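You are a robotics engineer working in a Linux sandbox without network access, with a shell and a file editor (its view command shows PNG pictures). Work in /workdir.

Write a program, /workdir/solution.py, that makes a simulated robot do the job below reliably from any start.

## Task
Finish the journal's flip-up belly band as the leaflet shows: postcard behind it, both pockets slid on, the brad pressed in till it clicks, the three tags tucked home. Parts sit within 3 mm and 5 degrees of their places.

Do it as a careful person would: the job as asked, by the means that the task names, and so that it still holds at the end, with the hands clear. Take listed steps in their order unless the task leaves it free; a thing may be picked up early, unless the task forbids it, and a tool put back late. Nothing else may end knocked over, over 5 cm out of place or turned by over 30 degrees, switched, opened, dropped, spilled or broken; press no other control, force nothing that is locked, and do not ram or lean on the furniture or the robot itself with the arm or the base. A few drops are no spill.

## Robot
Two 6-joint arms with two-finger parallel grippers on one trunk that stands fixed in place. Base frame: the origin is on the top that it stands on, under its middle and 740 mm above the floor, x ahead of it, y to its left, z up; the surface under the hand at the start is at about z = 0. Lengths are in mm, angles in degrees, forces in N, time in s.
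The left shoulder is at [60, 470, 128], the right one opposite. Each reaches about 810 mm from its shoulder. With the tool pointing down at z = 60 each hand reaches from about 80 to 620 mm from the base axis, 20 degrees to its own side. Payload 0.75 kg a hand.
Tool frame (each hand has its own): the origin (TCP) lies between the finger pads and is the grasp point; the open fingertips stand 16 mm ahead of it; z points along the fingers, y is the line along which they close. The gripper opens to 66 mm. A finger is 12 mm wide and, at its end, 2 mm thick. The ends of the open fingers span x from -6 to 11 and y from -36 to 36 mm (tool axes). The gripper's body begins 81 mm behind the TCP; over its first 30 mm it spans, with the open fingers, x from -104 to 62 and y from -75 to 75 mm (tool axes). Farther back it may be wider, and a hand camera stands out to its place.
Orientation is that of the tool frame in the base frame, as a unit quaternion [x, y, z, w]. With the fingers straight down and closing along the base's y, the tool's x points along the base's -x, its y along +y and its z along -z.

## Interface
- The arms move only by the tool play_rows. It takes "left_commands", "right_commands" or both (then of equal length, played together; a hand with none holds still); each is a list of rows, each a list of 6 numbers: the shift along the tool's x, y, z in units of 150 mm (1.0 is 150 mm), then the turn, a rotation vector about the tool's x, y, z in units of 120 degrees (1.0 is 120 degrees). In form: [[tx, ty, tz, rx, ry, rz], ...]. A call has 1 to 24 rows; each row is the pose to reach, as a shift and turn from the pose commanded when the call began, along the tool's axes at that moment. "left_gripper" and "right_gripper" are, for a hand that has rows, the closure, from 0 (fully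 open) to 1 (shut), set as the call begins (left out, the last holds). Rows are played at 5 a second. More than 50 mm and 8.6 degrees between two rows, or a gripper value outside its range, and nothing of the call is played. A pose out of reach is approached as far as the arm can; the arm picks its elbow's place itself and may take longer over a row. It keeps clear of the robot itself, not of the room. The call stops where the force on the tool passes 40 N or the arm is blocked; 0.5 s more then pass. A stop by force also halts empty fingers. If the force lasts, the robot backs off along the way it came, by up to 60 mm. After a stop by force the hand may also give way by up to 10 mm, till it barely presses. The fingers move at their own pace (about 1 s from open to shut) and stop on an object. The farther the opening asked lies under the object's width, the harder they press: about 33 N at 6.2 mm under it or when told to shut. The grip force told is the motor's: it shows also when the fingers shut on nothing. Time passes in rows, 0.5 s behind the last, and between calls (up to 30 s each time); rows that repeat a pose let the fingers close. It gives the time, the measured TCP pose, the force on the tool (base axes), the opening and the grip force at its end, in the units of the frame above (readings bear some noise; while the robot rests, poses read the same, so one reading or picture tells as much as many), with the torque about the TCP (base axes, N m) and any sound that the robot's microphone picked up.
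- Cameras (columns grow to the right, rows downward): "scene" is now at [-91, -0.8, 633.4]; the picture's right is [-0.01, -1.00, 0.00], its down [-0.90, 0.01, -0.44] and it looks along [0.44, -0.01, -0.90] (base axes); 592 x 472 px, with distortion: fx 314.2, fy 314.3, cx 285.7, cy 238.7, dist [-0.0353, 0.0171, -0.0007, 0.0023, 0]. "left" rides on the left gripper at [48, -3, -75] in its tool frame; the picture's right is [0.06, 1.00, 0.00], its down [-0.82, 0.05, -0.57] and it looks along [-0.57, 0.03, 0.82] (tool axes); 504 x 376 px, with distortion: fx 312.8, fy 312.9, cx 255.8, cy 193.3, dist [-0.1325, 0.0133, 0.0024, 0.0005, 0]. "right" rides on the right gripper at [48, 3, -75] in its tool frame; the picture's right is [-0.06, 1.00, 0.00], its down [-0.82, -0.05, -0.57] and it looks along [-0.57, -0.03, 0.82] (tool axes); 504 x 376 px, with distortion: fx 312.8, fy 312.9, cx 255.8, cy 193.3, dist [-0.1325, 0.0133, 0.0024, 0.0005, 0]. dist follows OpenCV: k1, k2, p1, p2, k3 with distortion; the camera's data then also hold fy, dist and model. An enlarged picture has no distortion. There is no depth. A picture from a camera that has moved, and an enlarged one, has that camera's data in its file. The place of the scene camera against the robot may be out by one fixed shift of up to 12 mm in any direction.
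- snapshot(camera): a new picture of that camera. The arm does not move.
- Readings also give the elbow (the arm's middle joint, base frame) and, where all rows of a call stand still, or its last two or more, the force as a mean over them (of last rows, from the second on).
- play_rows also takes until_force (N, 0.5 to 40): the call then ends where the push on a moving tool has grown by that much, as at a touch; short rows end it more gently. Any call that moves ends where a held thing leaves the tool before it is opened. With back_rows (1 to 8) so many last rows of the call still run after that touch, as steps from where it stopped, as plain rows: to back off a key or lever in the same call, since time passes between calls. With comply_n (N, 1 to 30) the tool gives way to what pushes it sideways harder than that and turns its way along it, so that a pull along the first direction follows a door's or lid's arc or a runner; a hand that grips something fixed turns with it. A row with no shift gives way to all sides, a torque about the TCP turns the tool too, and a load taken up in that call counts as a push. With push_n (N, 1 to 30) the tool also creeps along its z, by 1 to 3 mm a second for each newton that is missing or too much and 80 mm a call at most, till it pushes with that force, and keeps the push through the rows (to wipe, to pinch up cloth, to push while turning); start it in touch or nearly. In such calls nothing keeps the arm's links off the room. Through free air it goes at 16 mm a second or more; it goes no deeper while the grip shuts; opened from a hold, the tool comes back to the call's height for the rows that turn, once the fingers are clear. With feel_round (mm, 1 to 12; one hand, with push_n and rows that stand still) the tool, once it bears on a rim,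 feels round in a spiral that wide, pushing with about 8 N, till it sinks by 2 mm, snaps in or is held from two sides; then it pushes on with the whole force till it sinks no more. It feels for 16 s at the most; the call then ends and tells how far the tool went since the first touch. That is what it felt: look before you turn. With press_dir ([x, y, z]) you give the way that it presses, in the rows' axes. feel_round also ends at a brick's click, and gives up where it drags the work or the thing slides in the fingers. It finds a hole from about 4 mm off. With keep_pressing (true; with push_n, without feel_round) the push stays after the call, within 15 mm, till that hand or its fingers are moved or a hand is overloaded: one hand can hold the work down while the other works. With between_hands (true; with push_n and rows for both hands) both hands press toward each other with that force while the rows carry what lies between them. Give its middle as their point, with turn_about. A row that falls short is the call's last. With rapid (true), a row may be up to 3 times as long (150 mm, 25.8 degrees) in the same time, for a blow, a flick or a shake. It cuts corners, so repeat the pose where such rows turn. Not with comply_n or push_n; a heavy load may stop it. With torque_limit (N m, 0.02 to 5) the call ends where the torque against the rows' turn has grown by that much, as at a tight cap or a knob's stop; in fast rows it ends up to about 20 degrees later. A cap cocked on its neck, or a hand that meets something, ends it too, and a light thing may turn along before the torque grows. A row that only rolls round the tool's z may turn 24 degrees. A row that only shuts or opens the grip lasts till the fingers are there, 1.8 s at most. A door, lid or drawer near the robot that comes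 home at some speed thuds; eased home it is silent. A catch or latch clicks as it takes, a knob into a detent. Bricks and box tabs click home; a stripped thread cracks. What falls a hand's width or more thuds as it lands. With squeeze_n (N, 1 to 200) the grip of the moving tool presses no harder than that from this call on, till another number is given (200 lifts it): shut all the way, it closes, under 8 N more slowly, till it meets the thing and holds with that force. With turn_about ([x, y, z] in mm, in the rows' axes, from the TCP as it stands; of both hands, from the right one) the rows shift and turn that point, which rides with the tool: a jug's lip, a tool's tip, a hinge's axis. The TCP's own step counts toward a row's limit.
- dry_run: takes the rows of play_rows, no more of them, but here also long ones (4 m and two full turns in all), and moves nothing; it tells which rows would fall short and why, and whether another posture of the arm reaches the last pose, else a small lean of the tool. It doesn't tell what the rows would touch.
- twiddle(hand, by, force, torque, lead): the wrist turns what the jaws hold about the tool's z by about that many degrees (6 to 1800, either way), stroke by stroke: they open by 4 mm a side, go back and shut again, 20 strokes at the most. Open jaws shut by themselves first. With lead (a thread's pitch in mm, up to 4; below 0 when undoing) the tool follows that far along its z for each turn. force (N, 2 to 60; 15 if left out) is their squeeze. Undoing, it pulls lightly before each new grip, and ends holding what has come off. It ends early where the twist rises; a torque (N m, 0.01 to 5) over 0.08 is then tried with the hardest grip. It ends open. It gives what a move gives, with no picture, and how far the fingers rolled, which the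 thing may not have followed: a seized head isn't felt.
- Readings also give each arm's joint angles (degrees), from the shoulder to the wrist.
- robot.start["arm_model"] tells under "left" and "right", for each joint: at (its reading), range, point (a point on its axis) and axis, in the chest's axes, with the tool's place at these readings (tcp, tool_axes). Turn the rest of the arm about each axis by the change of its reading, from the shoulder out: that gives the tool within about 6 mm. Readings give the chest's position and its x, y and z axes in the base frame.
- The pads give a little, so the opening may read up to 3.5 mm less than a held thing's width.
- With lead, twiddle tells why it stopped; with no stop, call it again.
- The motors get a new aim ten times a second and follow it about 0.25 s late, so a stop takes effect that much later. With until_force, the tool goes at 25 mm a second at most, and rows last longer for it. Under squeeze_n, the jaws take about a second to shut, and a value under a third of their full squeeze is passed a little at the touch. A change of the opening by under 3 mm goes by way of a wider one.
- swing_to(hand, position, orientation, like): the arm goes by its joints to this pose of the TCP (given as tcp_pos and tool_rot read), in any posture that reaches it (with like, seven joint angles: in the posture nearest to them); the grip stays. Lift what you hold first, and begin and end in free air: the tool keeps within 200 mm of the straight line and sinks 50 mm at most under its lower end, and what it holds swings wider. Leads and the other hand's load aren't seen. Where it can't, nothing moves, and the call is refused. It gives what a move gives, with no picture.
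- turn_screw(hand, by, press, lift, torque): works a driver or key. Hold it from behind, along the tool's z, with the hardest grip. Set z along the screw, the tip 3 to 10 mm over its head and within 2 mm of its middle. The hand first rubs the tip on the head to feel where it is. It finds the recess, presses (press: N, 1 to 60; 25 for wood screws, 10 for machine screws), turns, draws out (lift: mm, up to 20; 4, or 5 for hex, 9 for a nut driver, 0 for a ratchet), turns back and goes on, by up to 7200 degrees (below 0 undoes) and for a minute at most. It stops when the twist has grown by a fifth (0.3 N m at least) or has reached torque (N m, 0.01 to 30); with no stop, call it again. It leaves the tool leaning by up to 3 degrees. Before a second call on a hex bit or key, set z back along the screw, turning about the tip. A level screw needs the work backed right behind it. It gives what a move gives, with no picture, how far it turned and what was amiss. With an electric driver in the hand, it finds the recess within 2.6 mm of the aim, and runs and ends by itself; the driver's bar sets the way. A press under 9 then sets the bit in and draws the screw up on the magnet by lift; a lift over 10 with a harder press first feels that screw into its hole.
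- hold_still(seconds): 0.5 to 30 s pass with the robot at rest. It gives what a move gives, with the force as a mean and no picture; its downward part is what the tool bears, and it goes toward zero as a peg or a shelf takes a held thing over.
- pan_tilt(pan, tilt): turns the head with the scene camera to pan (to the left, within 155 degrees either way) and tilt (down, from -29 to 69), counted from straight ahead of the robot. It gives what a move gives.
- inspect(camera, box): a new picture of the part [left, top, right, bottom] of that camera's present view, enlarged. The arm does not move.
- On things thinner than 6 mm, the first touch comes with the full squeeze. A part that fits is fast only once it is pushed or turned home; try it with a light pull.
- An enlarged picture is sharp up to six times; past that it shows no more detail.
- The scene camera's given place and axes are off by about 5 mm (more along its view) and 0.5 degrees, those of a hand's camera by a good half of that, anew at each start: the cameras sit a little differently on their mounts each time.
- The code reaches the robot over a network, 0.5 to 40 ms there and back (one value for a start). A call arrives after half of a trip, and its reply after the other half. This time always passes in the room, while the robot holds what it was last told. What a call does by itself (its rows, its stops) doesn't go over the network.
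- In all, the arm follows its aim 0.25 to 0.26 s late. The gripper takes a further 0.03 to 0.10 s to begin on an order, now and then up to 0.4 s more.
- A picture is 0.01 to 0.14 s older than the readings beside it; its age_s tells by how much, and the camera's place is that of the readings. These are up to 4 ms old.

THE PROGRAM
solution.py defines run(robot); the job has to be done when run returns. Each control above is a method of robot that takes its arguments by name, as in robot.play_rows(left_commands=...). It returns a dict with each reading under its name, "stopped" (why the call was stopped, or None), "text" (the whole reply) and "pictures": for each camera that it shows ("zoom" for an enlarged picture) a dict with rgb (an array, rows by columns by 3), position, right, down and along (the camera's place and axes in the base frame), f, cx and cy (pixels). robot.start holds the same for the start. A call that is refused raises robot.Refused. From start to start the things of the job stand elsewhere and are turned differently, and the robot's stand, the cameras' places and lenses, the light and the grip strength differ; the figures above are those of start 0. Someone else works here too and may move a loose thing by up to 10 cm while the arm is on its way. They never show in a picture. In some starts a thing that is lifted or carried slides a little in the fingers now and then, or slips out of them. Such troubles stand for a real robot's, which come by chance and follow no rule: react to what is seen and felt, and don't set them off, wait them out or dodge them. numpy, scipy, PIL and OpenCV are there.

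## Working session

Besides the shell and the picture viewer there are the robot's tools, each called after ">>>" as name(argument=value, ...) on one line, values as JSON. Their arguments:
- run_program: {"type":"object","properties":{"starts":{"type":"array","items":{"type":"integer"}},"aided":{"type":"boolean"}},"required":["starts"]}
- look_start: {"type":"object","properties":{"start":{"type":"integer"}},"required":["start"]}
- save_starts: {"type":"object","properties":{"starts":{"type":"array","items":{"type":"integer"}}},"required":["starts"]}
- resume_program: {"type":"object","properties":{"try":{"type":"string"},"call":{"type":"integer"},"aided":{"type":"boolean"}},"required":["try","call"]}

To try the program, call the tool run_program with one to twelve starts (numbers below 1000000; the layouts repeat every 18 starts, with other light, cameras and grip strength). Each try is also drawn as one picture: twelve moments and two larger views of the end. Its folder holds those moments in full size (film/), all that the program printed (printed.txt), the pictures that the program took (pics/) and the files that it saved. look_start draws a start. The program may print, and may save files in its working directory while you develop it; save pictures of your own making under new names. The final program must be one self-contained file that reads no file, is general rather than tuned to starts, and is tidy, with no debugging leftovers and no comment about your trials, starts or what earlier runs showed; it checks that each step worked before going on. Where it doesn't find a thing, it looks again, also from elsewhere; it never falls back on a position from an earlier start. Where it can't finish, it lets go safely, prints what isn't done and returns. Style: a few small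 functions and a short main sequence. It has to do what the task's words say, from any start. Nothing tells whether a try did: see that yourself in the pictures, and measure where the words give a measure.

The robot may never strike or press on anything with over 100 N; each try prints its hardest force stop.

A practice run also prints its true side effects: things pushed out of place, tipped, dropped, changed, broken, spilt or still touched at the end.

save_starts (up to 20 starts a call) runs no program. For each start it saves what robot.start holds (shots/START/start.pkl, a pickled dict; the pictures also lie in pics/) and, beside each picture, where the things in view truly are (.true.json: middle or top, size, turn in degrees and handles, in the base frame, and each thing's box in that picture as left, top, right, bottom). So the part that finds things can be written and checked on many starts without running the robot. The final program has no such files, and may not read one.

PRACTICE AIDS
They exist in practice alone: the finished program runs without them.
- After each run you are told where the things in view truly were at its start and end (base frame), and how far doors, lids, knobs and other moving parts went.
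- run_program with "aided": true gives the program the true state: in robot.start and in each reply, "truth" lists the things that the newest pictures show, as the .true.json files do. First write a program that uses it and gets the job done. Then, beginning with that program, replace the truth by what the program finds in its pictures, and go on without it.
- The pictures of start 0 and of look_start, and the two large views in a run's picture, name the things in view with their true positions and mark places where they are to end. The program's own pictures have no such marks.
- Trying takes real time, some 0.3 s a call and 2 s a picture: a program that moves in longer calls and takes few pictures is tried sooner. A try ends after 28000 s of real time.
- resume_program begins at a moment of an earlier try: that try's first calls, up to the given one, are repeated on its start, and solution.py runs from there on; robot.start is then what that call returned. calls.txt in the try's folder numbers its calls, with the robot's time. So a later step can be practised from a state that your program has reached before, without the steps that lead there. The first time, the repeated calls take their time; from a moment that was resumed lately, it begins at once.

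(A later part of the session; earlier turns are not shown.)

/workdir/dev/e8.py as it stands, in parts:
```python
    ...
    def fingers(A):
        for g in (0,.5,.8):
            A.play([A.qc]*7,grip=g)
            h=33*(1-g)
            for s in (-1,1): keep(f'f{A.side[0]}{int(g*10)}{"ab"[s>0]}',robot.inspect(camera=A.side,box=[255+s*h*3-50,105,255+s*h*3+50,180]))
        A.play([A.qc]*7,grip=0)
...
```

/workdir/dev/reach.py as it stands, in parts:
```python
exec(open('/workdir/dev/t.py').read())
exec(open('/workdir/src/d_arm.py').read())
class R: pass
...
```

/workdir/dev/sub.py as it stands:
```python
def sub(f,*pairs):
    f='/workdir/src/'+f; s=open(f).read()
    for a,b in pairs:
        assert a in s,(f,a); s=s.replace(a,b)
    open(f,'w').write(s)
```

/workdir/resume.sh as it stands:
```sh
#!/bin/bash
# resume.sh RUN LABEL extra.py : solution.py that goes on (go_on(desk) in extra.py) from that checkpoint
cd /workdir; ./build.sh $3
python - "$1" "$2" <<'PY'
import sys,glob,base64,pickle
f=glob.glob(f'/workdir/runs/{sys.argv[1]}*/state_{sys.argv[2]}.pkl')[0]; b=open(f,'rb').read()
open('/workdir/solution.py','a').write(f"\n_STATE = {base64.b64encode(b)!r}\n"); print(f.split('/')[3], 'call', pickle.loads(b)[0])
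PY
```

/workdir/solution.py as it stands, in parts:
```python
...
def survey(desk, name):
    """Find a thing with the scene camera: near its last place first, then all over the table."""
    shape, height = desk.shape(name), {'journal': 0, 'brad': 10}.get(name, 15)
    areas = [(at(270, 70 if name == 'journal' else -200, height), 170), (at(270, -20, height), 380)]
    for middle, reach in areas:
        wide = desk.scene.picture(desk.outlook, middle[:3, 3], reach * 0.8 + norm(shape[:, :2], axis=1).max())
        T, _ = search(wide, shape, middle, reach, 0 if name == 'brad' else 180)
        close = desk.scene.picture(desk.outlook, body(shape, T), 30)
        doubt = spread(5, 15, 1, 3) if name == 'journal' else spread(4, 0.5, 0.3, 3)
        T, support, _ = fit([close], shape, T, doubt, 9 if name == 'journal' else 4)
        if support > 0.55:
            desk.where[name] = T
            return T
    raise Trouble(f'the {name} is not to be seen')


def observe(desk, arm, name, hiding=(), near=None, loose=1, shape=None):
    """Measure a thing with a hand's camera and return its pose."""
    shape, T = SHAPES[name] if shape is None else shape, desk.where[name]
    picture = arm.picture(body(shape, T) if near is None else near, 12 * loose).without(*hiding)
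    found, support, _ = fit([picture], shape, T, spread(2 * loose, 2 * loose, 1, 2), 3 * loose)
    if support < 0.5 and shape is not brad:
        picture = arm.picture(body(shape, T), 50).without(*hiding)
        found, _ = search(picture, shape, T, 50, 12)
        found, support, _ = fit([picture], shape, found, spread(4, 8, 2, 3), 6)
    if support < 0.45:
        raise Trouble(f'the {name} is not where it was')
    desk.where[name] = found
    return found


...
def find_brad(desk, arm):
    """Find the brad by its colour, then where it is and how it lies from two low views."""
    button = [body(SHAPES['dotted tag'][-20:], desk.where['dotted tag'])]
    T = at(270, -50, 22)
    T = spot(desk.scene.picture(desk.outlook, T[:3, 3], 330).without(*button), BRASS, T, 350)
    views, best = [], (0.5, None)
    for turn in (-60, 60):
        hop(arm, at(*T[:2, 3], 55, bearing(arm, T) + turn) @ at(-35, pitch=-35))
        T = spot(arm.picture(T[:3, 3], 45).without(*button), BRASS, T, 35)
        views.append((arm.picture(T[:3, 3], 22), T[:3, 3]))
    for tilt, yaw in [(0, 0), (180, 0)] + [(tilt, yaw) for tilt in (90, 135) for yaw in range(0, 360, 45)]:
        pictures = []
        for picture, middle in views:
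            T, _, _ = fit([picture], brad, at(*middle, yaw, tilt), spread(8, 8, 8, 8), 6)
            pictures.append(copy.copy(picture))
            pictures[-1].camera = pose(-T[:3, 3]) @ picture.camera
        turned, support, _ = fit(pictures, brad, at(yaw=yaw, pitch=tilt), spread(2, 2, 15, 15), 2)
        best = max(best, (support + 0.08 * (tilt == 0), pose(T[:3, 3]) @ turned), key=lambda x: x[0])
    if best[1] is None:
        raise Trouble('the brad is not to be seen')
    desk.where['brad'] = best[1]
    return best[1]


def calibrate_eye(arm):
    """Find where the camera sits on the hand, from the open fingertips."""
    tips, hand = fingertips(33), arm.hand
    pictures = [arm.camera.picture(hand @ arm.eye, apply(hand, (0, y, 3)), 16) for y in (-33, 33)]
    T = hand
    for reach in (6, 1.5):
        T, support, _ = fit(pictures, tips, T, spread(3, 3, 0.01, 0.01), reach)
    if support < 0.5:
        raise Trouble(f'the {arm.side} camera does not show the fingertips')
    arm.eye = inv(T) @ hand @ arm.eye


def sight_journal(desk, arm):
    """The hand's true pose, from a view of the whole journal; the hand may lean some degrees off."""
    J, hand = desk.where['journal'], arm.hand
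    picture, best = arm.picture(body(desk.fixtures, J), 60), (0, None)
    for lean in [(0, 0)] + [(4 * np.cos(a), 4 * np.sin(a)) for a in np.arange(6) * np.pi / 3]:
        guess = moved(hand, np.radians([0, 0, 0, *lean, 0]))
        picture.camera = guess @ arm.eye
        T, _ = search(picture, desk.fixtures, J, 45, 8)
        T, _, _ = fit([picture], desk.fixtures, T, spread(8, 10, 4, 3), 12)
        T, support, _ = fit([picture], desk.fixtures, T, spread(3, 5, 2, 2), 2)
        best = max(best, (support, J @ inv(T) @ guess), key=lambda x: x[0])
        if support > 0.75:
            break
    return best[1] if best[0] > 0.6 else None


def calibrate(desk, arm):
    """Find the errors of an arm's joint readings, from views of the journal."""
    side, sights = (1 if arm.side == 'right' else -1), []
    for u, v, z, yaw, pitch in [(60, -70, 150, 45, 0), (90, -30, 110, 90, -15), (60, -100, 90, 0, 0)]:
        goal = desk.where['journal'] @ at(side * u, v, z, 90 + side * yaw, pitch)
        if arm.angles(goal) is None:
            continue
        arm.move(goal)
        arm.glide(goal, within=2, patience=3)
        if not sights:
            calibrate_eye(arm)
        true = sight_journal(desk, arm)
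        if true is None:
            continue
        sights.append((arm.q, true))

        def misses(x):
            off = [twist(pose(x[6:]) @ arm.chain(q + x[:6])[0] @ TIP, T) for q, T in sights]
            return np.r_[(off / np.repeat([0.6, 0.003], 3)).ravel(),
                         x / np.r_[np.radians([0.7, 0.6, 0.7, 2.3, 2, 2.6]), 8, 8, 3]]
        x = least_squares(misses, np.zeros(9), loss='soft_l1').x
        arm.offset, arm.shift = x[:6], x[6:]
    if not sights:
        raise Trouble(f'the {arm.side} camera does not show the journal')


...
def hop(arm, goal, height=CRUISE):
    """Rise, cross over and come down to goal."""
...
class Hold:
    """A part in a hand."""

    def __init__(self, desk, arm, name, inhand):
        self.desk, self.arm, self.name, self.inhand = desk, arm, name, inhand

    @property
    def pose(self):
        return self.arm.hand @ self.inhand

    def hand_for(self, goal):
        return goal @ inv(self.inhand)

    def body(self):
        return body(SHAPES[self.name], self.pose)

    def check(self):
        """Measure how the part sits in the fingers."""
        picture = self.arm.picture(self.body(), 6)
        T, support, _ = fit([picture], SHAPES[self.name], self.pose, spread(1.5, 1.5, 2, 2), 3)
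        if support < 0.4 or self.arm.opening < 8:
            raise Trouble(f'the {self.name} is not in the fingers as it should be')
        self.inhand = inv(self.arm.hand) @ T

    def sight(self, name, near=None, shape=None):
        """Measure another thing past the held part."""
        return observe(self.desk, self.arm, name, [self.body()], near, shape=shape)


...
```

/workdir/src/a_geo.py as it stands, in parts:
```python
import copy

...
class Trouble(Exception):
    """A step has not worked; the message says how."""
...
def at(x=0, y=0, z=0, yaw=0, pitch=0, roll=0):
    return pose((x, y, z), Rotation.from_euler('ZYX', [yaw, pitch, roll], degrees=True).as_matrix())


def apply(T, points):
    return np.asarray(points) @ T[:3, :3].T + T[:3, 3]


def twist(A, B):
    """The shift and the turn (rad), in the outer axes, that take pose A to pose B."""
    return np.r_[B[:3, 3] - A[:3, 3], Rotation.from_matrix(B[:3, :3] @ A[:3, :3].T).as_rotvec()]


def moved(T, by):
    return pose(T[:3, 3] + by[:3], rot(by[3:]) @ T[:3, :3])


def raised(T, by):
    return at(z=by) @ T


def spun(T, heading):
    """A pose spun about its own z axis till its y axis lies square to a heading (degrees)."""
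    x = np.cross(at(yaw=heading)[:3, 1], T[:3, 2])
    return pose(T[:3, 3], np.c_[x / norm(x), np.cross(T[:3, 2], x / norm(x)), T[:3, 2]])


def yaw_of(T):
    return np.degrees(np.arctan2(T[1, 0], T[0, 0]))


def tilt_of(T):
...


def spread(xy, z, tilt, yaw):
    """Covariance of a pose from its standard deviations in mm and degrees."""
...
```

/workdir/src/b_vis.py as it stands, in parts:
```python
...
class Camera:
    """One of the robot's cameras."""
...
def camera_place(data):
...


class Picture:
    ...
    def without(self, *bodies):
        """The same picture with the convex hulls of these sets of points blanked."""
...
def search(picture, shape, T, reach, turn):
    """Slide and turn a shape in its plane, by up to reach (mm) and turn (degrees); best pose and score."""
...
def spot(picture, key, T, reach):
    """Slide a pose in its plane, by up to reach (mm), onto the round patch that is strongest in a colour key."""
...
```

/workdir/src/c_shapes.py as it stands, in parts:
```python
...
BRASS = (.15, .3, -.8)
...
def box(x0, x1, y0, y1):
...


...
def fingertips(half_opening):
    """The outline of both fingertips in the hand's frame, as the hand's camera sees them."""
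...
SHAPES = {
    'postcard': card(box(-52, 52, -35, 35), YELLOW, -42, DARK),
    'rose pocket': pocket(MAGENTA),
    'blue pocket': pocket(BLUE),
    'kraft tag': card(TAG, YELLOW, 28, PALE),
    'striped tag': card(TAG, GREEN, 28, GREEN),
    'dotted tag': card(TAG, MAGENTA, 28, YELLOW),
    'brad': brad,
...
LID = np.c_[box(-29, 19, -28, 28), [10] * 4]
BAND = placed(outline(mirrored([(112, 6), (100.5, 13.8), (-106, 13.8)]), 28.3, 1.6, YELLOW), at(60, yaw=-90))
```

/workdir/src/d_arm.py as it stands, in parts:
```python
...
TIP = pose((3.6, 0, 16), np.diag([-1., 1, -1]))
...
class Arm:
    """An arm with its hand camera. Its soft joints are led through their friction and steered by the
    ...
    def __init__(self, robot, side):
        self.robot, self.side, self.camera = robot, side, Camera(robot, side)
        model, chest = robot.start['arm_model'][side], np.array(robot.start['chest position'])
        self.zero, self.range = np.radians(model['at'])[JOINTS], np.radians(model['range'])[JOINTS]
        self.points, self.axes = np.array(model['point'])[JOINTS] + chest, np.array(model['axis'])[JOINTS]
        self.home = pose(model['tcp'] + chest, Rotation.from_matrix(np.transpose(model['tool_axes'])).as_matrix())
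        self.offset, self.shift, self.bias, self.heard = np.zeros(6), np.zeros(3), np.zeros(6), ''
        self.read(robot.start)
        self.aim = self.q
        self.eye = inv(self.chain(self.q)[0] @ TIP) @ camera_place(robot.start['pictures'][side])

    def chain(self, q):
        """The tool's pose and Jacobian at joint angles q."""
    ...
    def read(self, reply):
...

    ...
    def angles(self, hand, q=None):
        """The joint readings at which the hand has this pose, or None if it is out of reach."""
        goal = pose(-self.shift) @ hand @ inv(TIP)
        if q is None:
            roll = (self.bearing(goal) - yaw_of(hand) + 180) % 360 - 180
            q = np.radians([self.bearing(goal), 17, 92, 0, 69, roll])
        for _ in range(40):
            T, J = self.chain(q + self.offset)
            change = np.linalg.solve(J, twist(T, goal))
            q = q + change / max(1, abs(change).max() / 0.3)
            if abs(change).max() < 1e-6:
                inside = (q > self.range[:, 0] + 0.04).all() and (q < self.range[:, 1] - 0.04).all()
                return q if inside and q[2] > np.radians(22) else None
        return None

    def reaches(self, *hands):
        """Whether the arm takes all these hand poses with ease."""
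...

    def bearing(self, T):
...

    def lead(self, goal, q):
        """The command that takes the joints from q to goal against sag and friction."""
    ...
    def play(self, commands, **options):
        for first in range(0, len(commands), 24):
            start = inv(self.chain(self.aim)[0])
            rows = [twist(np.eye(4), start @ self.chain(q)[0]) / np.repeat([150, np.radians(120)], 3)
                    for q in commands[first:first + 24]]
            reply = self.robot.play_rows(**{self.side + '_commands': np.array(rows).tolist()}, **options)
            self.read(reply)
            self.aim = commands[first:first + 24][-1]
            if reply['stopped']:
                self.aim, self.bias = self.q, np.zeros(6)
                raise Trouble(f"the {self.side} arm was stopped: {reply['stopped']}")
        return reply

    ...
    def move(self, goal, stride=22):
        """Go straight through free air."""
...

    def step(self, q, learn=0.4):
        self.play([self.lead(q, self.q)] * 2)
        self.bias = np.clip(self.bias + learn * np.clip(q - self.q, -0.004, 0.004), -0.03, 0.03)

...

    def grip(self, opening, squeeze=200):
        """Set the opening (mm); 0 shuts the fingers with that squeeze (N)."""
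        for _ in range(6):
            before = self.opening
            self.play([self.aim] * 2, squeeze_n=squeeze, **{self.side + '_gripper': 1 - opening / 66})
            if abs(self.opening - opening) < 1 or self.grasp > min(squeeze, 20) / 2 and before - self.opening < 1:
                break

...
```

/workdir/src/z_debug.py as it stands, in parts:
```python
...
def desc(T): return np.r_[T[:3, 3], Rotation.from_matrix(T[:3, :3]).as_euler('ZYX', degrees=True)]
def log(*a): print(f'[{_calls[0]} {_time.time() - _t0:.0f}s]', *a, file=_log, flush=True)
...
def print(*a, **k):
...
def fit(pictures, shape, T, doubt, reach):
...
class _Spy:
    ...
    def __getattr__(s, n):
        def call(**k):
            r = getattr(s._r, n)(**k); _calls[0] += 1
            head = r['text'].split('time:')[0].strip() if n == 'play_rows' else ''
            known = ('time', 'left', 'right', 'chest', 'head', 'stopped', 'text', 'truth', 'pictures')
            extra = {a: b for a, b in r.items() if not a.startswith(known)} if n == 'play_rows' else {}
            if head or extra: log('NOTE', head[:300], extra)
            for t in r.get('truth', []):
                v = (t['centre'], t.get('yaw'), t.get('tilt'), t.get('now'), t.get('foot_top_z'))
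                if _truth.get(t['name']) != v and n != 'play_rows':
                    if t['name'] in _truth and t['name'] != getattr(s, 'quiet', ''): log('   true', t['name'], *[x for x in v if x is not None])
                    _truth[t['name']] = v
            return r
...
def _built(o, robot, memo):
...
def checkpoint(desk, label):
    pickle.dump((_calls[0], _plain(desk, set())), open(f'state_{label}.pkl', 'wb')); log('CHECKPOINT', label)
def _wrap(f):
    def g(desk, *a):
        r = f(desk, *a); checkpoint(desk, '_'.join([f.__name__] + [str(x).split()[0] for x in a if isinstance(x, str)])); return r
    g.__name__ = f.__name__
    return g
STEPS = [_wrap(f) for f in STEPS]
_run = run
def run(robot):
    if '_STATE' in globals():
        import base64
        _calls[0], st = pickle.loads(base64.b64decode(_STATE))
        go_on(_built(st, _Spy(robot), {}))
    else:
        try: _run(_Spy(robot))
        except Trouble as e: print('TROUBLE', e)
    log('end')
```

```bash
cd /workdir; python - <<'E'
exec(open('dev/sub.py').read())
sub('d_arm.py',
("q = np.radians([self.bearing(goal), 17, 92, 0, 69, roll])","q = np.radians([self.sign * self.bearing(goal), 17, 92, 0, 69, self.sign * roll])"),
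("""        self.robot, self.side, self.camera = robot, side, Camera(robot, side)
""","""        self.robot, self.side, self.camera = robot, side, Camera(robot, side)
        self.sign = 1 if side == 'right' else -1
"""),
("""            reply = self.robot.play_rows(**{self.side + '_commands': np.array(rows).tolist()}, **options)
""","""            try:
                reply = self.robot.play_rows(**{self.side + '_commands': np.array(rows).tolist()}, **options)
            except self.robot.Refused as refusal:
                raise Trouble(f'the {self.side} arm refused a move: {refusal}')
"""))
s=open('src/d_arm.py').read(); a=s.index('    def step(self'); b=s.index('    def grip(self')
s=s[:a]+'''    def hop(self, goal, height=75):
        """Rise to a height, cross over and come down to goal."""
        height = max(height, goal[2, 3])
        if self.hand[2, 3] < height - 5:
            self.move(raised(self.hand, height - self.hand[2, 3]))
        self.move(raised(goal, height - goal[2, 3]))
        if height > goal[2, 3] + 1:
            self.move(goal)

    def step(self, q, learn):
        self.play([self.lead(q, self.q)] * 2)
        self.bias = np.clip(self.bias + learn * np.clip(q - self.q, -0.004, 0.004), -0.02, 0.02)

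    def glide(self, goal, within=0.5, stride=5, patience=6, learn=0.4):
        """Go straight in short steps, then settle till the hand is within so many mm."""
        path = self.path(goal, stride, 2)
        for q in path[1:]:
            self.step(q, learn)
        for _ in range(patience):
            if norm(twist(self.hand, goal) * [0.7, 0.7, 1, 30, 30, 30]) < within:
                break
            self.step(path[-1], learn)

    def lean(self, goal, within=0.7, stride=5, patience=0):
        """Glide towards a pose that may lie in a contact; the soft joints keep the push light."""
        self.glide(goal, within, stride, patience, learn=0)

'''+s[b:]
open('src/d_arm.py','w').write(s)
E
cat > src/e_task.py <<'E'


# ---------------------------------------------------------------- the job's measures

def on_band(v, lift=0):
    """A pocket's pose on the band, the band being lifted by so many degrees."""
    return at(60, 106, 27.5, roll=-lift) @ at(0, v - 106, -2.9)


# The parts' places in the journal's frame (x across the pages, y up them), in the leaflet's order.
PAGE, MOUTH, TUCKED, GREEN_POCKET = 22, -140.5, at(14, 0, 5.8), at(-71.3, -60, 16.2, 180)
PLACES = {
    'postcard': at(60, 5, PAGE),
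    'rose pocket': on_band(50),
    'blue pocket': on_band(-40),
    'brad': at(60, -94, 32.3),
    'kraft tag': on_band(50) @ TUCKED,
    'striped tag': on_band(-40) @ TUCKED,
    'dotted tag': GREEN_POCKET @ TUCKED,
}
POCKET_FOR = {'kraft tag': 'rose pocket', 'striped tag': 'blue pocket', 'dotted tag': 'green pocket'}
PARKED = {'left': at(190, 400, 250, yaw=-30), 'right': at(190, -430, 250, yaw=30)}


class Desk:
    """The robot and what it knows of the things."""

    def __init__(self, robot):
        self.robot, self.scene = robot, Camera(robot, 'scene')
        self.left, self.right = Arm(robot, 'left'), Arm(robot, 'right')
        self.outlook = None                         # the scene camera's place
        self.where = {}                             # poses as last seen
        self.laid = {'green pocket': GREEN_POCKET}  # poses on the journal, in its frame
        self.hold = None                            # the part that is in a hand
        self.stand = None                           # the postcard's stand on the board
        self.folded = False

    def covers(self, name):
        """What may lie over a card on the journal."""
        J, thin = self.where['journal'], name in self.laid and name.endswith(('card', 'tag'))
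        lids = [apply(J @ T, LID) for other, T in self.laid.items() if other.endswith('pocket')]
        return thin * (lids + (name == 'postcard' and self.folded) * [body(BAND, J)])


# ---------------------------------------------------------------- finding things

def survey(desk, name, rise=0.5):
    """Find a thing with the scene camera: on its side of the table first, then all over it."""
    shape, is_journal = SHAPES[name], name == 'journal'
    height = 0 if is_journal else 15
    for middle, reach in (at(270, 70 if is_journal else -200, height), 170), (at(270, -20, height), 380):
        wide = desk.scene.picture(desk.outlook, middle[:3, 3], reach * 0.8 + norm(shape[:, :2], axis=1).max())
        T, _ = search(wide, shape, middle, reach, 180)
        close = desk.scene.picture(desk.outlook, body(shape, T), 30)
        T, support, _ = fit([close], shape, T, spread(5, rise, 0.3 + rise / 20, 3), 9 if is_journal else 4)
        if support > 0.55:
            desk.where[name] = T
            return T
    raise Trouble(f'the {name} is not to be seen')


def observe(desk, arm, name, hiding=(), near=None, loose=1, shape=None):
    """Measure a thing with a hand's camera, looking round about if it is not quite where it was."""
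    shape, T = SHAPES[name] if shape is None else shape, desk.where[name]
    hiding = [*hiding, *desk.covers(name)]
    picture = arm.picture(body(shape, T) if near is None else near, 12 * loose).without(*hiding)
    found, support, _ = fit([picture], shape, T, spread(2 * loose, 2 * loose, 1, 2), 3 * loose)
    if support < 0.5:
        picture = arm.picture(body(shape, T), 50).without(*hiding)
        found = spot(picture, BRASS, T, 25) if shape is brad else search(picture, shape, T, 50, 12)[0]
        found, support, _ = fit([picture], shape, found, spread(4, 8, 2, 3), 6)
    if support < 0.45:
        desk.laid.pop(name, None)
        raise Trouble(f'the {name} is not where it was')
    desk.where[name] = found
    return found


def find_brad(desk, arm):
    """Find the brad by its colour, then where it is and how it lies from two low views."""
    button = body(SHAPES['dotted tag'][-20:], survey(desk, 'dotted tag'))
    T = at(270, -50, 22)
    T = spot(desk.scene.picture(desk.outlook, T[:3, 3], 330).without(button), BRASS, T, 350)
    views, best = [], (0.5, None)
    for turn in (-60, 60):
        arm.hop(at(*T[:2, 3], 55, arm.bearing(T) + turn) @ at(-35, pitch=-35))
        T = spot(arm.picture(T[:3, 3], 45).without(button), BRASS, T, 35)
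        views.append((arm.picture(T[:3, 3], 22), T[:3, 3]))
    for tilt, yaw in [(0, 0), (180, 0)] + [(tilt, yaw) for tilt in (90, 135) for yaw in range(0, 360, 45)]:
        pictures = []
        for picture, middle in views:
            T, _, _ = fit([picture], brad, at(*middle, yaw, tilt), spread(8, 8, 8, 8), 6)
            pictures.append(copy.copy(picture))
            pictures[-1].camera = pose(-T[:3, 3]) @ picture.camera
        turned, support, _ = fit(pictures, brad, at(yaw=yaw, pitch=tilt), spread(2, 2, 15, 15), 2)
        best = max(best, (support + 0.08 * (tilt == 0), pose(T[:3, 3]) @ turned), key=lambda x: x[0])
    if best[1] is None:
        raise Trouble('the brad is not to be seen')
    return best[1]


def band_is_down(desk):
    J = desk.where['journal']
    picture = desk.scene.picture(desk.outlook, body(BAND, J), 15)
    desk.folded = fit([picture], BAND, J, spread(1.5, 0.3, 0.1, 0.7), 3)[1] > 0.5
    return desk.folded


# ---------------------------------------------------------------- getting ready

def calibrate_eye(arm):
    """Find where the camera sits on the hand, from the open fingertips."""
    tips, hand = fingertips(33), arm.hand
    pictures = [arm.camera.picture(hand @ arm.eye, apply(hand, (0, y, 3)), 16) for y in (-33, 33)]
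    T = hand
    for reach in (6, 1.5):
        T, support, _ = fit(pictures, tips, T, spread(3, 3, 0.01, 0.01), reach)
    if support < 0.5:
        raise Trouble(f'the {arm.side} camera does not show the fingertips')
    arm.eye = inv(T) @ hand @ arm.eye


def sight_journal(desk, arm):
    """The hand's true pose, from a view of the whole journal; the hand may lean some degrees off."""
    J, hand, shape = desk.where['journal'], arm.hand, SHAPES['journal']
    picture, best = arm.picture(body(shape, J), 60), (0, None)
    for lean in [(0, 0)] + [(4 * np.cos(a), 4 * np.sin(a)) for a in np.arange(6) * np.pi / 3]:
        guess = moved(hand, np.radians([0, 0, 0, *lean, 0]))
        picture.camera = guess @ arm.eye
        T, _ = search(picture, shape, J, 45, 8)
        T, _, _ = fit([picture], shape, T, spread(8, 10, 4, 3), 12)
        T, support, _ = fit([picture], shape, T, spread(3, 5, 2, 2), 2)
        best = max(best, (support, J @ inv(T) @ guess), key=lambda x: x[0])
        if support > 0.75:
            break
    return best[1] if best[0] > 0.6 and norm(twist(hand, best[1])[:3]) < 35 else None


def calibrate(desk, arm):
    """Find the errors of an arm's joint readings, from views of the journal."""
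    sights, J = [], desk.where['journal']
    arm.offset, arm.shift = np.zeros(6), np.zeros(3)
    for u, v, z, yaw, pitch in [(60, -70, 150, 45, 0), (90, -30, 110, 90, -15), (60, -100, 90, 0, 0)]:
        goal = J @ at(arm.sign * u, v, z, 90 + arm.sign * yaw, pitch)
        if arm.angles(goal) is None or goal[0, 3] < 100:
            continue
        arm.move(goal)
        arm.glide(goal, within=2, patience=3)
        if not sights:
            calibrate_eye(arm)
        true = sight_journal(desk, arm)
        if true is None:
            continue
        sights.append((arm.q, true))

        def misses(x):
            off = [twist(pose(x[6:]) @ arm.chain(q + x[:6])[0] @ TIP, T) for q, T in sights]
            return np.r_[(off / np.repeat([0.6, 0.003], 3)).ravel(),
                         x / np.r_[np.radians([0.7, 0.6, 0.7, 2.3, 2, 2.6]), 8, 8, 3]]
        x = least_squares(misses, np.zeros(9), loss='soft_l1').x
        arm.offset, arm.shift = x[:6], x[6:]
    park(arm)
    if norm((survey(desk, 'journal') - J)[:2, 3]) > 4:
        raise Trouble('the journal has been moved')
    if not sights:
        raise Trouble(f'the {arm.side} camera does not show the journal')


def park(arm):
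    if norm(twist(arm.hand, PARKED[arm.side])[:3]) > 40:
        if arm.hand[2, 3] < 70:
            arm.move(raised(arm.hand, 75 - arm.hand[2, 3]))
        arm.move(PARKED[arm.side])


def get_ready(desk):
    """Take both hands out of the way and level the scene camera on the journal."""
    for arm in (desk.left, desk.right):
        if norm(twist(arm.hand, PARKED[arm.side])[:3]) > 40:
            arm.move(at(-90) @ arm.hand)
            park(arm)
    desk.robot.pan_tilt(pan=0, tilt=58)
    desk.outlook = camera_place(desk.robot.snapshot(camera='scene')['pictures']['scene'])
    J = survey(desk, 'journal', rise=15)
    desk.where['journal'] = at(*J[:2, 3], 0, yaw_of(J))
    desk.outlook = desk.where['journal'] @ inv(J) @ desk.outlook


def make_room(desk):
    """Ease the journal over if the right hand cannot reach across it, or get between it and the trunk."""
    for _ in range(4):
        J = survey(desk, 'journal')
        too_far, too_near = apply(J, (60, -100, 0))[1] - 75, 90 - apply(J, (60, -150, 0))[0]
        if too_far <= 0 and too_near <= 0:
            return
        heading, way = (0, too_far + 20) if too_far > 0 else (90, too_near + 4)
        start = J @ at(yaw=heading) @ at(-138, 0, 14)
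        desk.left.hop(start, 100)
        desk.left.move(start @ at(13 + way), stride=4)
        desk.left.move(desk.left.hand @ at(-10))
        park(desk.left)
    raise Trouble('the journal is out of reach')


# ---------------------------------------------------------------- holding a part

class Hold:
    """A part in a hand."""

    def __init__(self, desk, arm, name):
        self.desk, self.arm, self.name, self.origin = desk, arm, name, desk.where[name]
        self.inhand = inv(arm.hand) @ self.origin

    @property
    def pose(self):
        return self.arm.hand @ self.inhand

    def hand_for(self, goal):
        return goal @ inv(self.inhand)

    def body(self):
        return body(SHAPES[self.name], self.pose)

    def check(self):
        """Measure how the part sits in the fingers."""
        picture = self.arm.picture(self.body(), 8).without(*self.desk.covers(self.name))
        for loose in (1, 3):
            T, support, _ = fit([picture], SHAPES[self.name], self.pose, spread(1.5, 1.5, 2, 2) * loose ** 2, 3 * loose)
            if support > 0.5:
                break
        if support < 0.4 or self.arm.opening < 1:
            raise Trouble(f'the {self.name} is not in the fingers as it should be')
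        self.inhand = inv(self.arm.hand) @ T

    def sight(self, name='journal', near=None, shape=None):
        """Measure the part in the fingers, then another thing past it; the other's pose."""
        self.check()
        return observe(self.desk, self.arm, name, [self.body()], near, shape=shape)

    def lift(self):
        self.desk.laid.pop(self.name, None)
        self.arm.lean(raised(self.arm.hand, 12), stride=4.1)
        self.arm.move(raised(self.arm.hand, 12))
        self.check()

    def carry(self, goal):
        """Carry the part low over the other things, so that it would not fall far."""
        hand = self.hand_for(goal)
        self.arm.hop(hand, hand[2, 3] + 52 - body(SHAPES[self.name], goal)[:, 2].min())

    def release(self):
        self.desk.where[self.name], self.desk.hold = self.pose, None
        self.arm.grip(min(self.arm.opening + 14, 66))
        self.arm.move(raised(self.arm.hand, 25), stride=6)
        self.arm.grip(66)

    def set_down(self, goal):
        self.carry(raised(goal, 10))
        self.check()
        self.arm.glide(self.hand_for(raised(goal, 4)), within=1)
        self.arm.lean(self.hand_for(raised(goal, 0.5)))
        self.release()


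def look_at(desk, arm, name, grasp):
    """Hold the open hand over a part and measure it."""
    arm.hop(raised(desk.where[name] @ grasp, 50))
    return observe(desk, arm, name, loose=2)


def take(desk, arm, name, grasp, squeeze, opening):
    """Close the hand on a part that it has looked at; grasp is the hand's pose in the part's frame."""
    arm.move(raised(desk.where[name] @ grasp, 16))
    goal = observe(desk, arm, name) @ grasp
    arm.grip(opening)
    arm.glide(raised(goal, 10), within=1.2)
    arm.glide(raised(goal, 3), within=0.8)
    arm.lean(goal, patience=2)
    desk.hold = Hold(desk, arm, name)
    arm.grip(0, squeeze)
    return desk.hold
E
cat > src/f_steps.py <<'E'


# ---------------------------------------------------------------- the band

def fold_band(desk):
    """Tip the band over from behind with the shut fingers; from lower down if it has fallen back."""
    arm = desk.right
    for first in (120, 172, None):
        J = survey(desk, 'journal')
        if band_is_down(desk):
            return
        if first is None:
            raise Trouble('the band has not folded down')
        arc = [J @ at(52, 106, 27.5, roll=-angle) @ at(0, -110, roll=angle) @ at(yaw=160, pitch=-55)
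               for angle in range(first, 45, -12)]
        aside = pose(J[:3, 0] * 70) @ arc[0]
        arm.grip(0)
        arm.hop(aside, 150)
        for goal in arc:
            arm.move(goal, stride=8)
        arm.move(pose(J[:3, 0] * 70 + (0, 0, 20)) @ arm.hand)
        arm.grip(66)
        park(arm)


# ---------------------------------------------------------------- the postcard, the pockets and the tags

def grip_for(desk, name):
    """The arm for a part, its hand's pose on it (leaning as little as its reach allows), squeeze and opening."""
    arm = desk.left if name == 'dotted tag' else desk.right
    ends = desk.where[name], desk.where['journal'] @ PLACES[name]
    if name.endswith('pocket'):
        grasp, leans, force = at(0, 0, 1.8, 90), (0, -10, -20, -30), (12, 66)
    else:
        grasp, leans, force = at(-42 if name == 'postcard' else 28, 0, 4.8, 180), (-15, -22, -30), (15, 28)
    for lean in leans:
        if arm.reaches(*(raised(T @ grasp @ at(pitch=lean), 20) for T in ends)):
            return arm, grasp @ at(pitch=lean), force
    if arm is desk.left:
        return None, None, force
    return arm, grasp @ at(pitch=leans[-1]), force


def bring_over(desk, name):
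    """Move a tag with the right hand to the postcard's empty stand, where the left hand reaches it."""
    grasp = at(28, 0, 4.8, pitch=-15)
    look_at(desk, desk.right, name, grasp)
    hold = take(desk, desk.right, name, grasp, 15, 28)
    hold.lift()
    hold.set_down(desk.stand @ at(-14, yaw=180))
    park(desk.right)


def lay_postcard(hold):
    """Lay the postcard on the page; if the band is down already, beside it, to go under it."""
    place = PLACES['postcard'] @ at(-72 * hold.desk.folded)
    hold.carry(raised(hold.desk.where['journal'] @ place, 20))
    hold.arm.glide(hold.hand_for(raised(hold.sight() @ place, 4)), within=1)


def thread_pocket(hold):
    """Hold a pocket's channel before the band's tip and feel it on, from a little high to a little low."""
    desk, arm = hold.desk, hold.arm
    hold.carry(raised(desk.where['journal'] @ on_band(MOUTH - 10), 14))
    for _ in range(3):
        arm.glide(hold.hand_for(raised(hold.sight() @ on_band(MOUTH - 8), 1.5)), within=1)
        corner = apply(desk.where['journal'] @ at(z=PAGE), box(0, 120, -120, -30) @ np.eye(2, 3))
        J = hold.sight('journal', corner, np.vstack([SHAPES['journal'], BAND]))
        arm.glide(hold.hand_for(raised(J @ on_band(MOUTH - 2), 1.2)), within=0.7)
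        for height in np.linspace(1.2, -1.8, 7):
            arm.lean(hold.hand_for(raised(J @ on_band(MOUTH + 5), height)), stride=20)
            if (inv(J) @ hold.pose)[1, 3] > MOUTH + 3:
                break
        if (inv(hold.sight()) @ hold.pose)[1, 3] > MOUTH + 2:
            return arm.lean(hold.hand_for(J @ on_band(MOUTH + 20, 0.3)))
    raise Trouble(f'the {hold.name} does not go onto the band')


def start_tag(hold):
    """Rest a tag's nose on its pocket's lip and push it into the slot."""
    desk, arm, pocket = hold.desk, hold.arm, POCKET_FOR[hold.name]

    def nose_at(x, height):
        return desk.where['journal'] @ desk.laid[pocket] @ at(x, 0, 5.8 + height, pitch=-1.5) @ at(38)

    def sight_pocket():
        J = hold.sight()
        if pocket in PLACES:
            desk.where[pocket] = J @ desk.laid[pocket]
            desk.laid[pocket] = inv(J) @ observe(desk, arm, pocket, [hold.body()])
        return apply(inv(J @ desk.laid[pocket]) @ hold.pose, (-38, 0, 0))[0]
    hold.carry(nose_at(26, 16))
    for press in (0.4, 1.2, -0.4):
        sight_pocket()
        arm.glide(hold.hand_for(nose_at(25, 5)), within=1)
        sight_pocket()
        arm.glide(hold.hand_for(nose_at(24, 2.5)), within=0.7)
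        for x in (24, 20, 16, 12):
            arm.lean(hold.hand_for(nose_at(x, -press)))
        if sight_pocket() < 16:
            return
        arm.lean(hold.hand_for(nose_at(24, 1)))
    raise Trouble(f'the {hold.name} does not go into its pocket')


def is_started(name, T):
    """Whether a part with this pose on the journal only has to slide to its place."""
    T = inv(PLACES[name]) @ T
    x, y, z = T[:3, 3]
    if name.endswith('pocket'):
        inside = abs(x) < 4 and (PLACES[name] @ T)[1, 3] > MOUTH + 6
    else:
        inside = -75 < x < 12 and abs(y) < 12 if name == 'postcard' else -6 < x < 40 and abs(y) < 8
    return inside and abs(z) < 2.5 and abs(yaw_of(T)) < 15


def slide_home(hold):
    """Slide a started part to its place in stages, measuring it against the journal after each."""
    desk, name, place = hold.desk, hold.name, PLACES[hold.name]
    desk.laid[name] = inv(desk.where['journal']) @ hold.pose
    for _ in range(9):
        J = hold.sight()
        desk.laid[name] = inv(J) @ hold.pose
        x, y, _ = apply(inv(place), desk.laid[name][:3, 3])
        if name.endswith('pocket'):
            short = min(y + 40, 0)
            goal = on_band(place[1, 3] + short, 2 if short < 0 else 0.3)
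        else:
            short = np.sign(x) * max(abs(x) - 25, 0)
            goal = place @ at(short, 0, 0.4)
        if abs(short) > 0:
            hold.arm.move(hold.hand_for(J @ goal), stride=5)
        else:
            hold.arm.glide(hold.hand_for(J @ goal), within=0.6, patience=4, learn=0.15)
            if np.hypot(x, y) < 3:
                break
    desk.laid[name] = inv(J) @ hold.pose
    hold.release()


def place_part(desk, name):
    """Get a flat part to its place from wherever it is now, till a look from above finds it there."""
    J = desk.where['journal']
    desk.where[name] = J @ desk.laid[name] if name in desk.laid else survey(desk, name)
    if name == 'postcard' and name not in desk.laid:
        desk.stand = desk.where[name] if desk.stand is None else desk.stand
        band_is_down(desk)
    if grip_for(desk, name)[0] is None:
        bring_over(desk, name)
    for tolerance in (1.5, 1.7, 2, 2.4, 2.8):
        arm, grasp, force = grip_for(desk, name)
        if arm is None:
            raise Trouble(f'the {name} is out of reach')
        T = look_at(desk, arm, name, grasp)
        J = observe(desk, arm, 'journal') if norm((T - J)[:2, 3]) < 170 else J
        started, off = is_started(name, inv(J) @ T), inv(J @ PLACES[name]) @ T
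        if started:
            desk.laid[name] = inv(J) @ T
            if norm(off[:2, 3]) < tolerance and abs(yaw_of(off)) < 1.5 * tolerance:
                return
        hold = take(desk, arm, name, grasp, *force)
        if not started:
            hold.lift()
            {'postcard': lay_postcard, 'pocket': thread_pocket, 'tag': start_tag}[name.split()[-1]](hold)
        slide_home(hold)
    raise Trouble(f'the {name} does not stay in its place')


# ---------------------------------------------------------------- the brad

BY_THE_HEAD = at(0, 0, 0.5, pitch=-20)


def hand_over_brad(desk, T):
    """Take a fallen brad by its pin with the right hand, and from there by its head with the left."""
    left, right = desk.left, desk.right
    headward = np.degrees(np.arctan2(T[1, 2], T[0, 2])) if tilt_of(T) < 165 else right.bearing(T) + 180
    for slant, heading in [(slant, headward + turn) for slant in (30, 0, 60) for turn in (180, 0)]:
        grasp = at(0, 0, -10, pitch=180 - slant)
        hand = spun(T, heading) @ grasp
        if -50 < np.degrees(np.arcsin(-hand[2, 0])) < 33 and hand[2, 2] > 0 and right.reaches(hand):
            break
    else:
        raise Trouble('the brad lies where its pin cannot be taken')
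    desk.where['brad'] = spun(T, heading)
    look_at(desk, right, 'brad', grasp)
    hold = take(desk, right, 'brad', grasp, 200, 22)
    hold.lift()
    right.move(raised(right.hand, 60))
    right.move(at(320, -10, 130, 90, slant / 2 - 80))
    hold.check()
    desk.where['brad'] = spun(hold.pose, -90)
    left.hop(desk.where['brad'] @ at(z=60) @ BY_THE_HEAD)
    for gap, loose in ((30, 3), (14, 1)):
        left.glide(observe(desk, left, 'brad', loose=loose) @ at(z=gap) @ BY_THE_HEAD, within=1, stride=8)
    left.glide(observe(desk, left, 'brad') @ BY_THE_HEAD)
    desk.hold = Hold(desk, left, 'brad')
    left.grip(0)
    if not 12 < left.opening < 18:
        desk.hold = hold
        left.grip(66)
        left.move(desk.where['brad'] @ at(z=60) @ BY_THE_HEAD)
        raise Trouble('the left hand has missed the brad')
    desk.hold.origin = desk.where['journal'] @ at(-60, 30, PAGE + 14, 45)
    right.grip(30)
    right.move(right.hand @ at(z=60), stride=10)
    right.grip(66)
    park(right)
    return desk.hold


def press_brad(desk):
    """Take the brad by its head, find the band's hole with its pin and press till it clicks."""
    T, arm = find_brad(desk, desk.right), desk.right
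    if tilt_of(T) > 25:
        hold = hand_over_brad(desk, T)
    else:
        desk.where['brad'] = spun(T, yaw_of(desk.where['journal']) + 135)
        look_at(desk, arm, 'brad', BY_THE_HEAD)
        hold = take(desk, arm, 'brad', BY_THE_HEAD, 200, 30)
        hold.lift()
    arm, place = hold.arm, PLACES['brad'] @ at(yaw=90 + 45 * hold.arm.sign)
    hold.carry(raised(desk.where['journal'] @ place, 28))
    for x, y in (0, 0), (1.5, 0), (-1.5, 0), (0, 1.5), (0, -1.5), (3, 0), (-3, 0):
        arm.glide(hold.hand_for(hold.sight() @ place @ at(x, y, 15)), within=1)
        hole, arm.heard = hold.sight() @ place @ at(x, y), ''
        arm.glide(hold.hand_for(raised(hole, 12)))
        for height in (9, 7, 5, 3, 1, -1, -3, -5):
            arm.lean(hold.hand_for(raised(hole, height)), stride=20)
            if 'snap' in arm.heard or 'click' in arm.heard:
                arm.lean(hold.hand_for(raised(hole, height - 1)), stride=20)
                arm.lean(arm.hand)
                desk.laid['brad'] = place
                return hold.release()
            if (hold.pose - hole)[2, 3] > height + 4.5:
                break
    raise Trouble('the brad does not click in')


# ---------------------------------------------------------------- the whole job

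def clear_hands(desk):
    """Leave a started part where it is and put any other back, then open and park both hands."""
    hold = desk.hold
    if hold is not None:
        try:
            hold.check()
            if hold.name not in desk.laid:
                hold.arm.move(raised(hold.arm.hand, 15))
                hold.set_down(hold.origin)
        except Trouble:
            desk.laid.pop(hold.name, None)
    if desk.hold is not None:
        hold.release()
    for arm in (desk.left, desk.right):
        if arm.opening < 60:
            arm.grip(66)
        park(arm)


def attempt(desk, step, *arguments):
    """Do a step; if it goes wrong, clear the hands and do it again from what is to be seen then."""
    for tries_left in (3, 2, 1, 0):
        try:
            step(desk, *arguments)
            return clear_hands(desk)
        except Trouble as trouble:
            print(f'{trouble}: looking again' if tries_left else trouble)
            with contextlib.suppress(Trouble):
                clear_hands(desk)
    raise Trouble


def finish(desk, name):
    make_room(desk)
    if name == 'band':
        fold_band(desk)
    elif name == 'brad':
        press_brad(desk)
    else:
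        place_part(desk, name)


def run(robot):
    desk, to_do = Desk(robot), ['postcard', 'band', *list(PLACES)[1:]]
    try:
        attempt(desk, get_ready)
        for arm in (desk.left, desk.right):
            attempt(desk, calibrate, arm)
        while to_do:
            attempt(desk, finish, to_do[0])
            to_do.pop(0)
    except Trouble:
        print('Not done:', ', '.join(to_do))
E
sed -i 's/^import copy/import contextlib\nimport copy/' src/a_geo.py
python - <<'E'
s=open('/workdir/src/z_debug.py').read(); a=s.index('def _wrap(f):'); b=s.index('_run = run')
s=s[:a]+'''_attempt = attempt
def attempt(desk, step, *a):
    _attempt(desk, step, *a); checkpoint(desk, a[0].split()[0] if a and isinstance(a[0], str) else a[0].side if a else step.__name__)
_sight = Hold.sight
def _si(self, *a, **k):
    J = _sight(self, *a, **k); log('  rel', self.name, desc(inv(J @ PLACES[self.name]) @ self.pose).round(1), _sys._getframe(1).f_code.co_name); return J
Hold.sight = _si
_isst = is_started
def is_started(name, T):
    r = _isst(name, T)
    if r: log('LOOK', name, desc(inv(PLACES[name]) @ T).round(1))
    return r
_covers = Desk.covers
def rest(desk, *names):
    for n in names: attempt(desk, finish, n)
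'''+s[b:]
s=s.replace("""        go_on(_built(st, _Spy(robot), {}))
""","""        desk = _built(st, _Spy(robot), {})
        for arm in (desk.left, desk.right): arm.sign, arm.heard = (1 if arm.side == 'right' else -1), ''
        try: go_on(desk)
        except Trouble as e: print('TROUBLE', e)
""")
s=s.replace("""if _truth.get(t['name']) != v and n != 'play_rows':
                    if t['name'] in _truth and t['name'] != getattr(s, 'quiet', ''): log""","""if _truth.get(t['name']) != v and n != 'play_rows':
                    if t['name'] in _truth: log""")
s=s.replace("""    log('end')""","""    log('end')""")
open('/workdir/src/z_debug.py','w').write(s)
E
cat > src/x1.py <<'E'

def go_on(desk):
    desk.laid = {'green pocket': GREEN_POCKET, **{n: PLACES[n] for n in ('postcard', 'rose pocket', 'blue pocket')}}
    desk.hold = None; desk.folded = True; desk.stand = at(215, -163, 15, -95)
    rest(desk, 'brad', 'kraft tag', 'striped tag', 'dotted tag')
E
./resume.sh 027 slide_blue x1.py
```

```text
027_start0 call 214
```

>>> resume_program(try="027_start0", call=214, aided=true)

```text
start 0: the program ran to its end; ended at 746 s after 534 calls; force stops 0; side effects: none; picture: runs/032_start0/film.png
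truly, at the start (base frame, mm): open journal middle [281.0, 88.0, 14.0], turned -102.0 degrees; fern postcard middle [219.0, -160.0, 20.0], turned -95.0 degrees; rose pocket middle [383.0, -143.0, 20.0], turned -95.0 degrees; blue pocket middle [303.0, -136.0, 20.0], turned -95.0 degrees; kraft button tag middle [388.0, -249.0, 20.0], turned -95.0 degrees; striped button tag middle [330.0, -244.0, 20.0], turned -95.0 degrees; dotted button tag middle [273.0, -239.0, 20.0], turned -95.0 degrees; brass brad middle [200.0, -258.0, 20.0], turned -95.0 degrees; belly band middle [382.0, 5.0, 132.0], turned to 97.0 degrees (shut 0.0, open 150.0); belly band leaflet middle [571.0, 194.0, 133.0], turned -93.0 degrees; ephemera board middle [298.0, -196.0, 10.0], turned -95.0 degrees
truly, at the end (base frame, mm): open journal middle [281.0, 79.0, 14.0], turned -100.0 degrees; fern postcard middle [274.0, 19.0, 27.0], turned -101.0 degrees; rose pocket middle [319.0, 12.0, 29.0], turned -100.0 degrees; blue pocket middle [231.0, 28.0, 29.0], turned -100.0 degrees; kraft button tag middle [317.0, -3.0, 35.0], turned -100.0 degrees; striped button tag middle [227.0, 10.0, 40.0], turned -99.0 degrees; dotted button tag middle [223.0, 177.0, 32.0], turned -105.0 degrees; brass brad middle [178.0, 37.0, 29.0], turned -94.0 degrees; pink toddler t-shirt middle [338.0, 555.0, 23.0]; ephemera board middle [299.0, -197.0, 10.0], turned -95.0 degrees
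truly, parts that move: belly band turns from 0 (shut) to 150 (open) degrees: 97 at the start, -0 to 97 on the way, -0 at the end
the journal is not where it was: looking again
the journal is not where it was: looking again
the journal is not where it was: looking again
the journal is not to be seen
TROUBLE
```

```bash
cd /workdir; cat > lg.sh <<'E'
#!/bin/bash
# lg.sh RUN [from-call] [to-call] [pattern] : compact log
awk -v n=${2:-0} -v m=${3:-99999} '{c=substr($1,2)+0} c>=n && c<=m' $(ls -d /workdir/runs/$1* | head -1)/log.txt | grep -E "${4:-.}" | sed 's/  */ /g; s/\[ /[/g; s/ pic[0-9]*//; s/ [0-9]*s\]/]/; s/\. / /g; s/\.\]/]/g; s/ button tag//' | cut -c1-130
E
./lg.sh 032 0 470 'rel|LOOK|PRINT|CHECK|NOTE|true (kraft|brass)'
```

```text
[253] true brass brad [198.0, -258.0, 41.0] -96.0 0 [31.0, 52.0]
[257] true brass brad [177.0, 52.0, 57.0] -96.0 1 [47.0, 68.0]
[258] rel brad [-1.2 -0 28.3 135.2 0.7 0.6] press_brad
[263] true brass brad [177.0, 51.0, 43.0] -96.0 2 [32.0, 54.0]
[264] true brass brad [177.0, 51.0, 44.0] -96.0 2 [33.0, 55.0]
[264] rel brad [-0.4 -0.2 14.4 134.7 0.1 -0.7] press_brad
[273] NOTE {'heard': 'snap'}
[281] CHECKPOINT brad
[282] true brass brad [178.0, 51.0, 29.0] -96.0 0 [18.0, 39.0]
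[308] true kraft [388.0, -248.0, 43.0] -94.0 0 [38.0, 49.0]
[312] true kraft [307.0, -40.0, 57.0] -102.0 1 [51.0, 63.0]
[313] true kraft [307.0, -41.0, 56.0] -102.0 1 [50.0, 62.0]
[313] rel kraft tag [48.1 0.9 20.9 0.5 -1.3 -0.1] sight_pocket
[314] true kraft [307.0, -41.0, 56.0] -102.0 1 [49.0, 62.0]
[319] true kraft [305.0, -40.0, 42.0] -102.0 1 [36.0, 48.0]
[320] true kraft [305.0, -40.0, 42.0] -102.0 1 [35.0, 48.0]
[320] rel kraft tag [48.3 -1.2 6.4 0.1 -1.2 0.2] sight_pocket
[330] true kraft [306.0, -29.0, 36.0] -103.0 0 [30.0, 41.0]
[331] true kraft [306.0, -29.0, 35.0] -103.0 0 [30.0, 41.0]
[331] rel kraft tag [37.3 -2.4 -0.2 -0.4 -1.5 -0.1] sight_pocket
[334] rel kraft tag [37.1 -2.5 -0.9 -0.4 -2.4 0.6] slide_home
[336] true kraft [312.0, -9.0, 35.0] -102.0 2 [28.0, 42.0]
[337] rel kraft tag [15.2 -0.6 -1.6 -0.1 0.4 -0.5] slide_home
[346] true kraft [315.0, 6.0, 37.0] -102.0 1 [30.0, 43.0]
[347] rel kraft tag [0.7 -1.1 0.1 -0.2 -1 -0.5] slide_home
[357] true kraft [316.0, 6.0, 35.0] -102.0 0 [30.0, 40.0]
[358] LOOK kraft tag [1.1 0 2 -0 1.3 -0 ]
[359] CHECKPOINT kraft
[386] rel striped tag [49 -0.6 18 1.8 -1.1 -0.4] sight_pocket
[393] rel striped tag [47.5 1.6 7.2 2.1 -1 -0 ] sight_pocket
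[403] rel striped tag [36.6 -0.3 1 -0.1 -1.8 -0 ] sight_pocket
[406] rel striped tag [36.6 -0.3 0.8 -0.1 -2.1 0 ] slide_home
[409] rel striped tag [11.6 0.3 0.4 0.2 -0.7 0.7] slide_home
[417] rel striped tag [-0.2 -0.4 0.9 -1.1 0.8 -1.2] slide_home
[429] LOOK striped tag [1.5 0 1.2 0.3 1.1 0.3]
[430] CHECKPOINT striped
```

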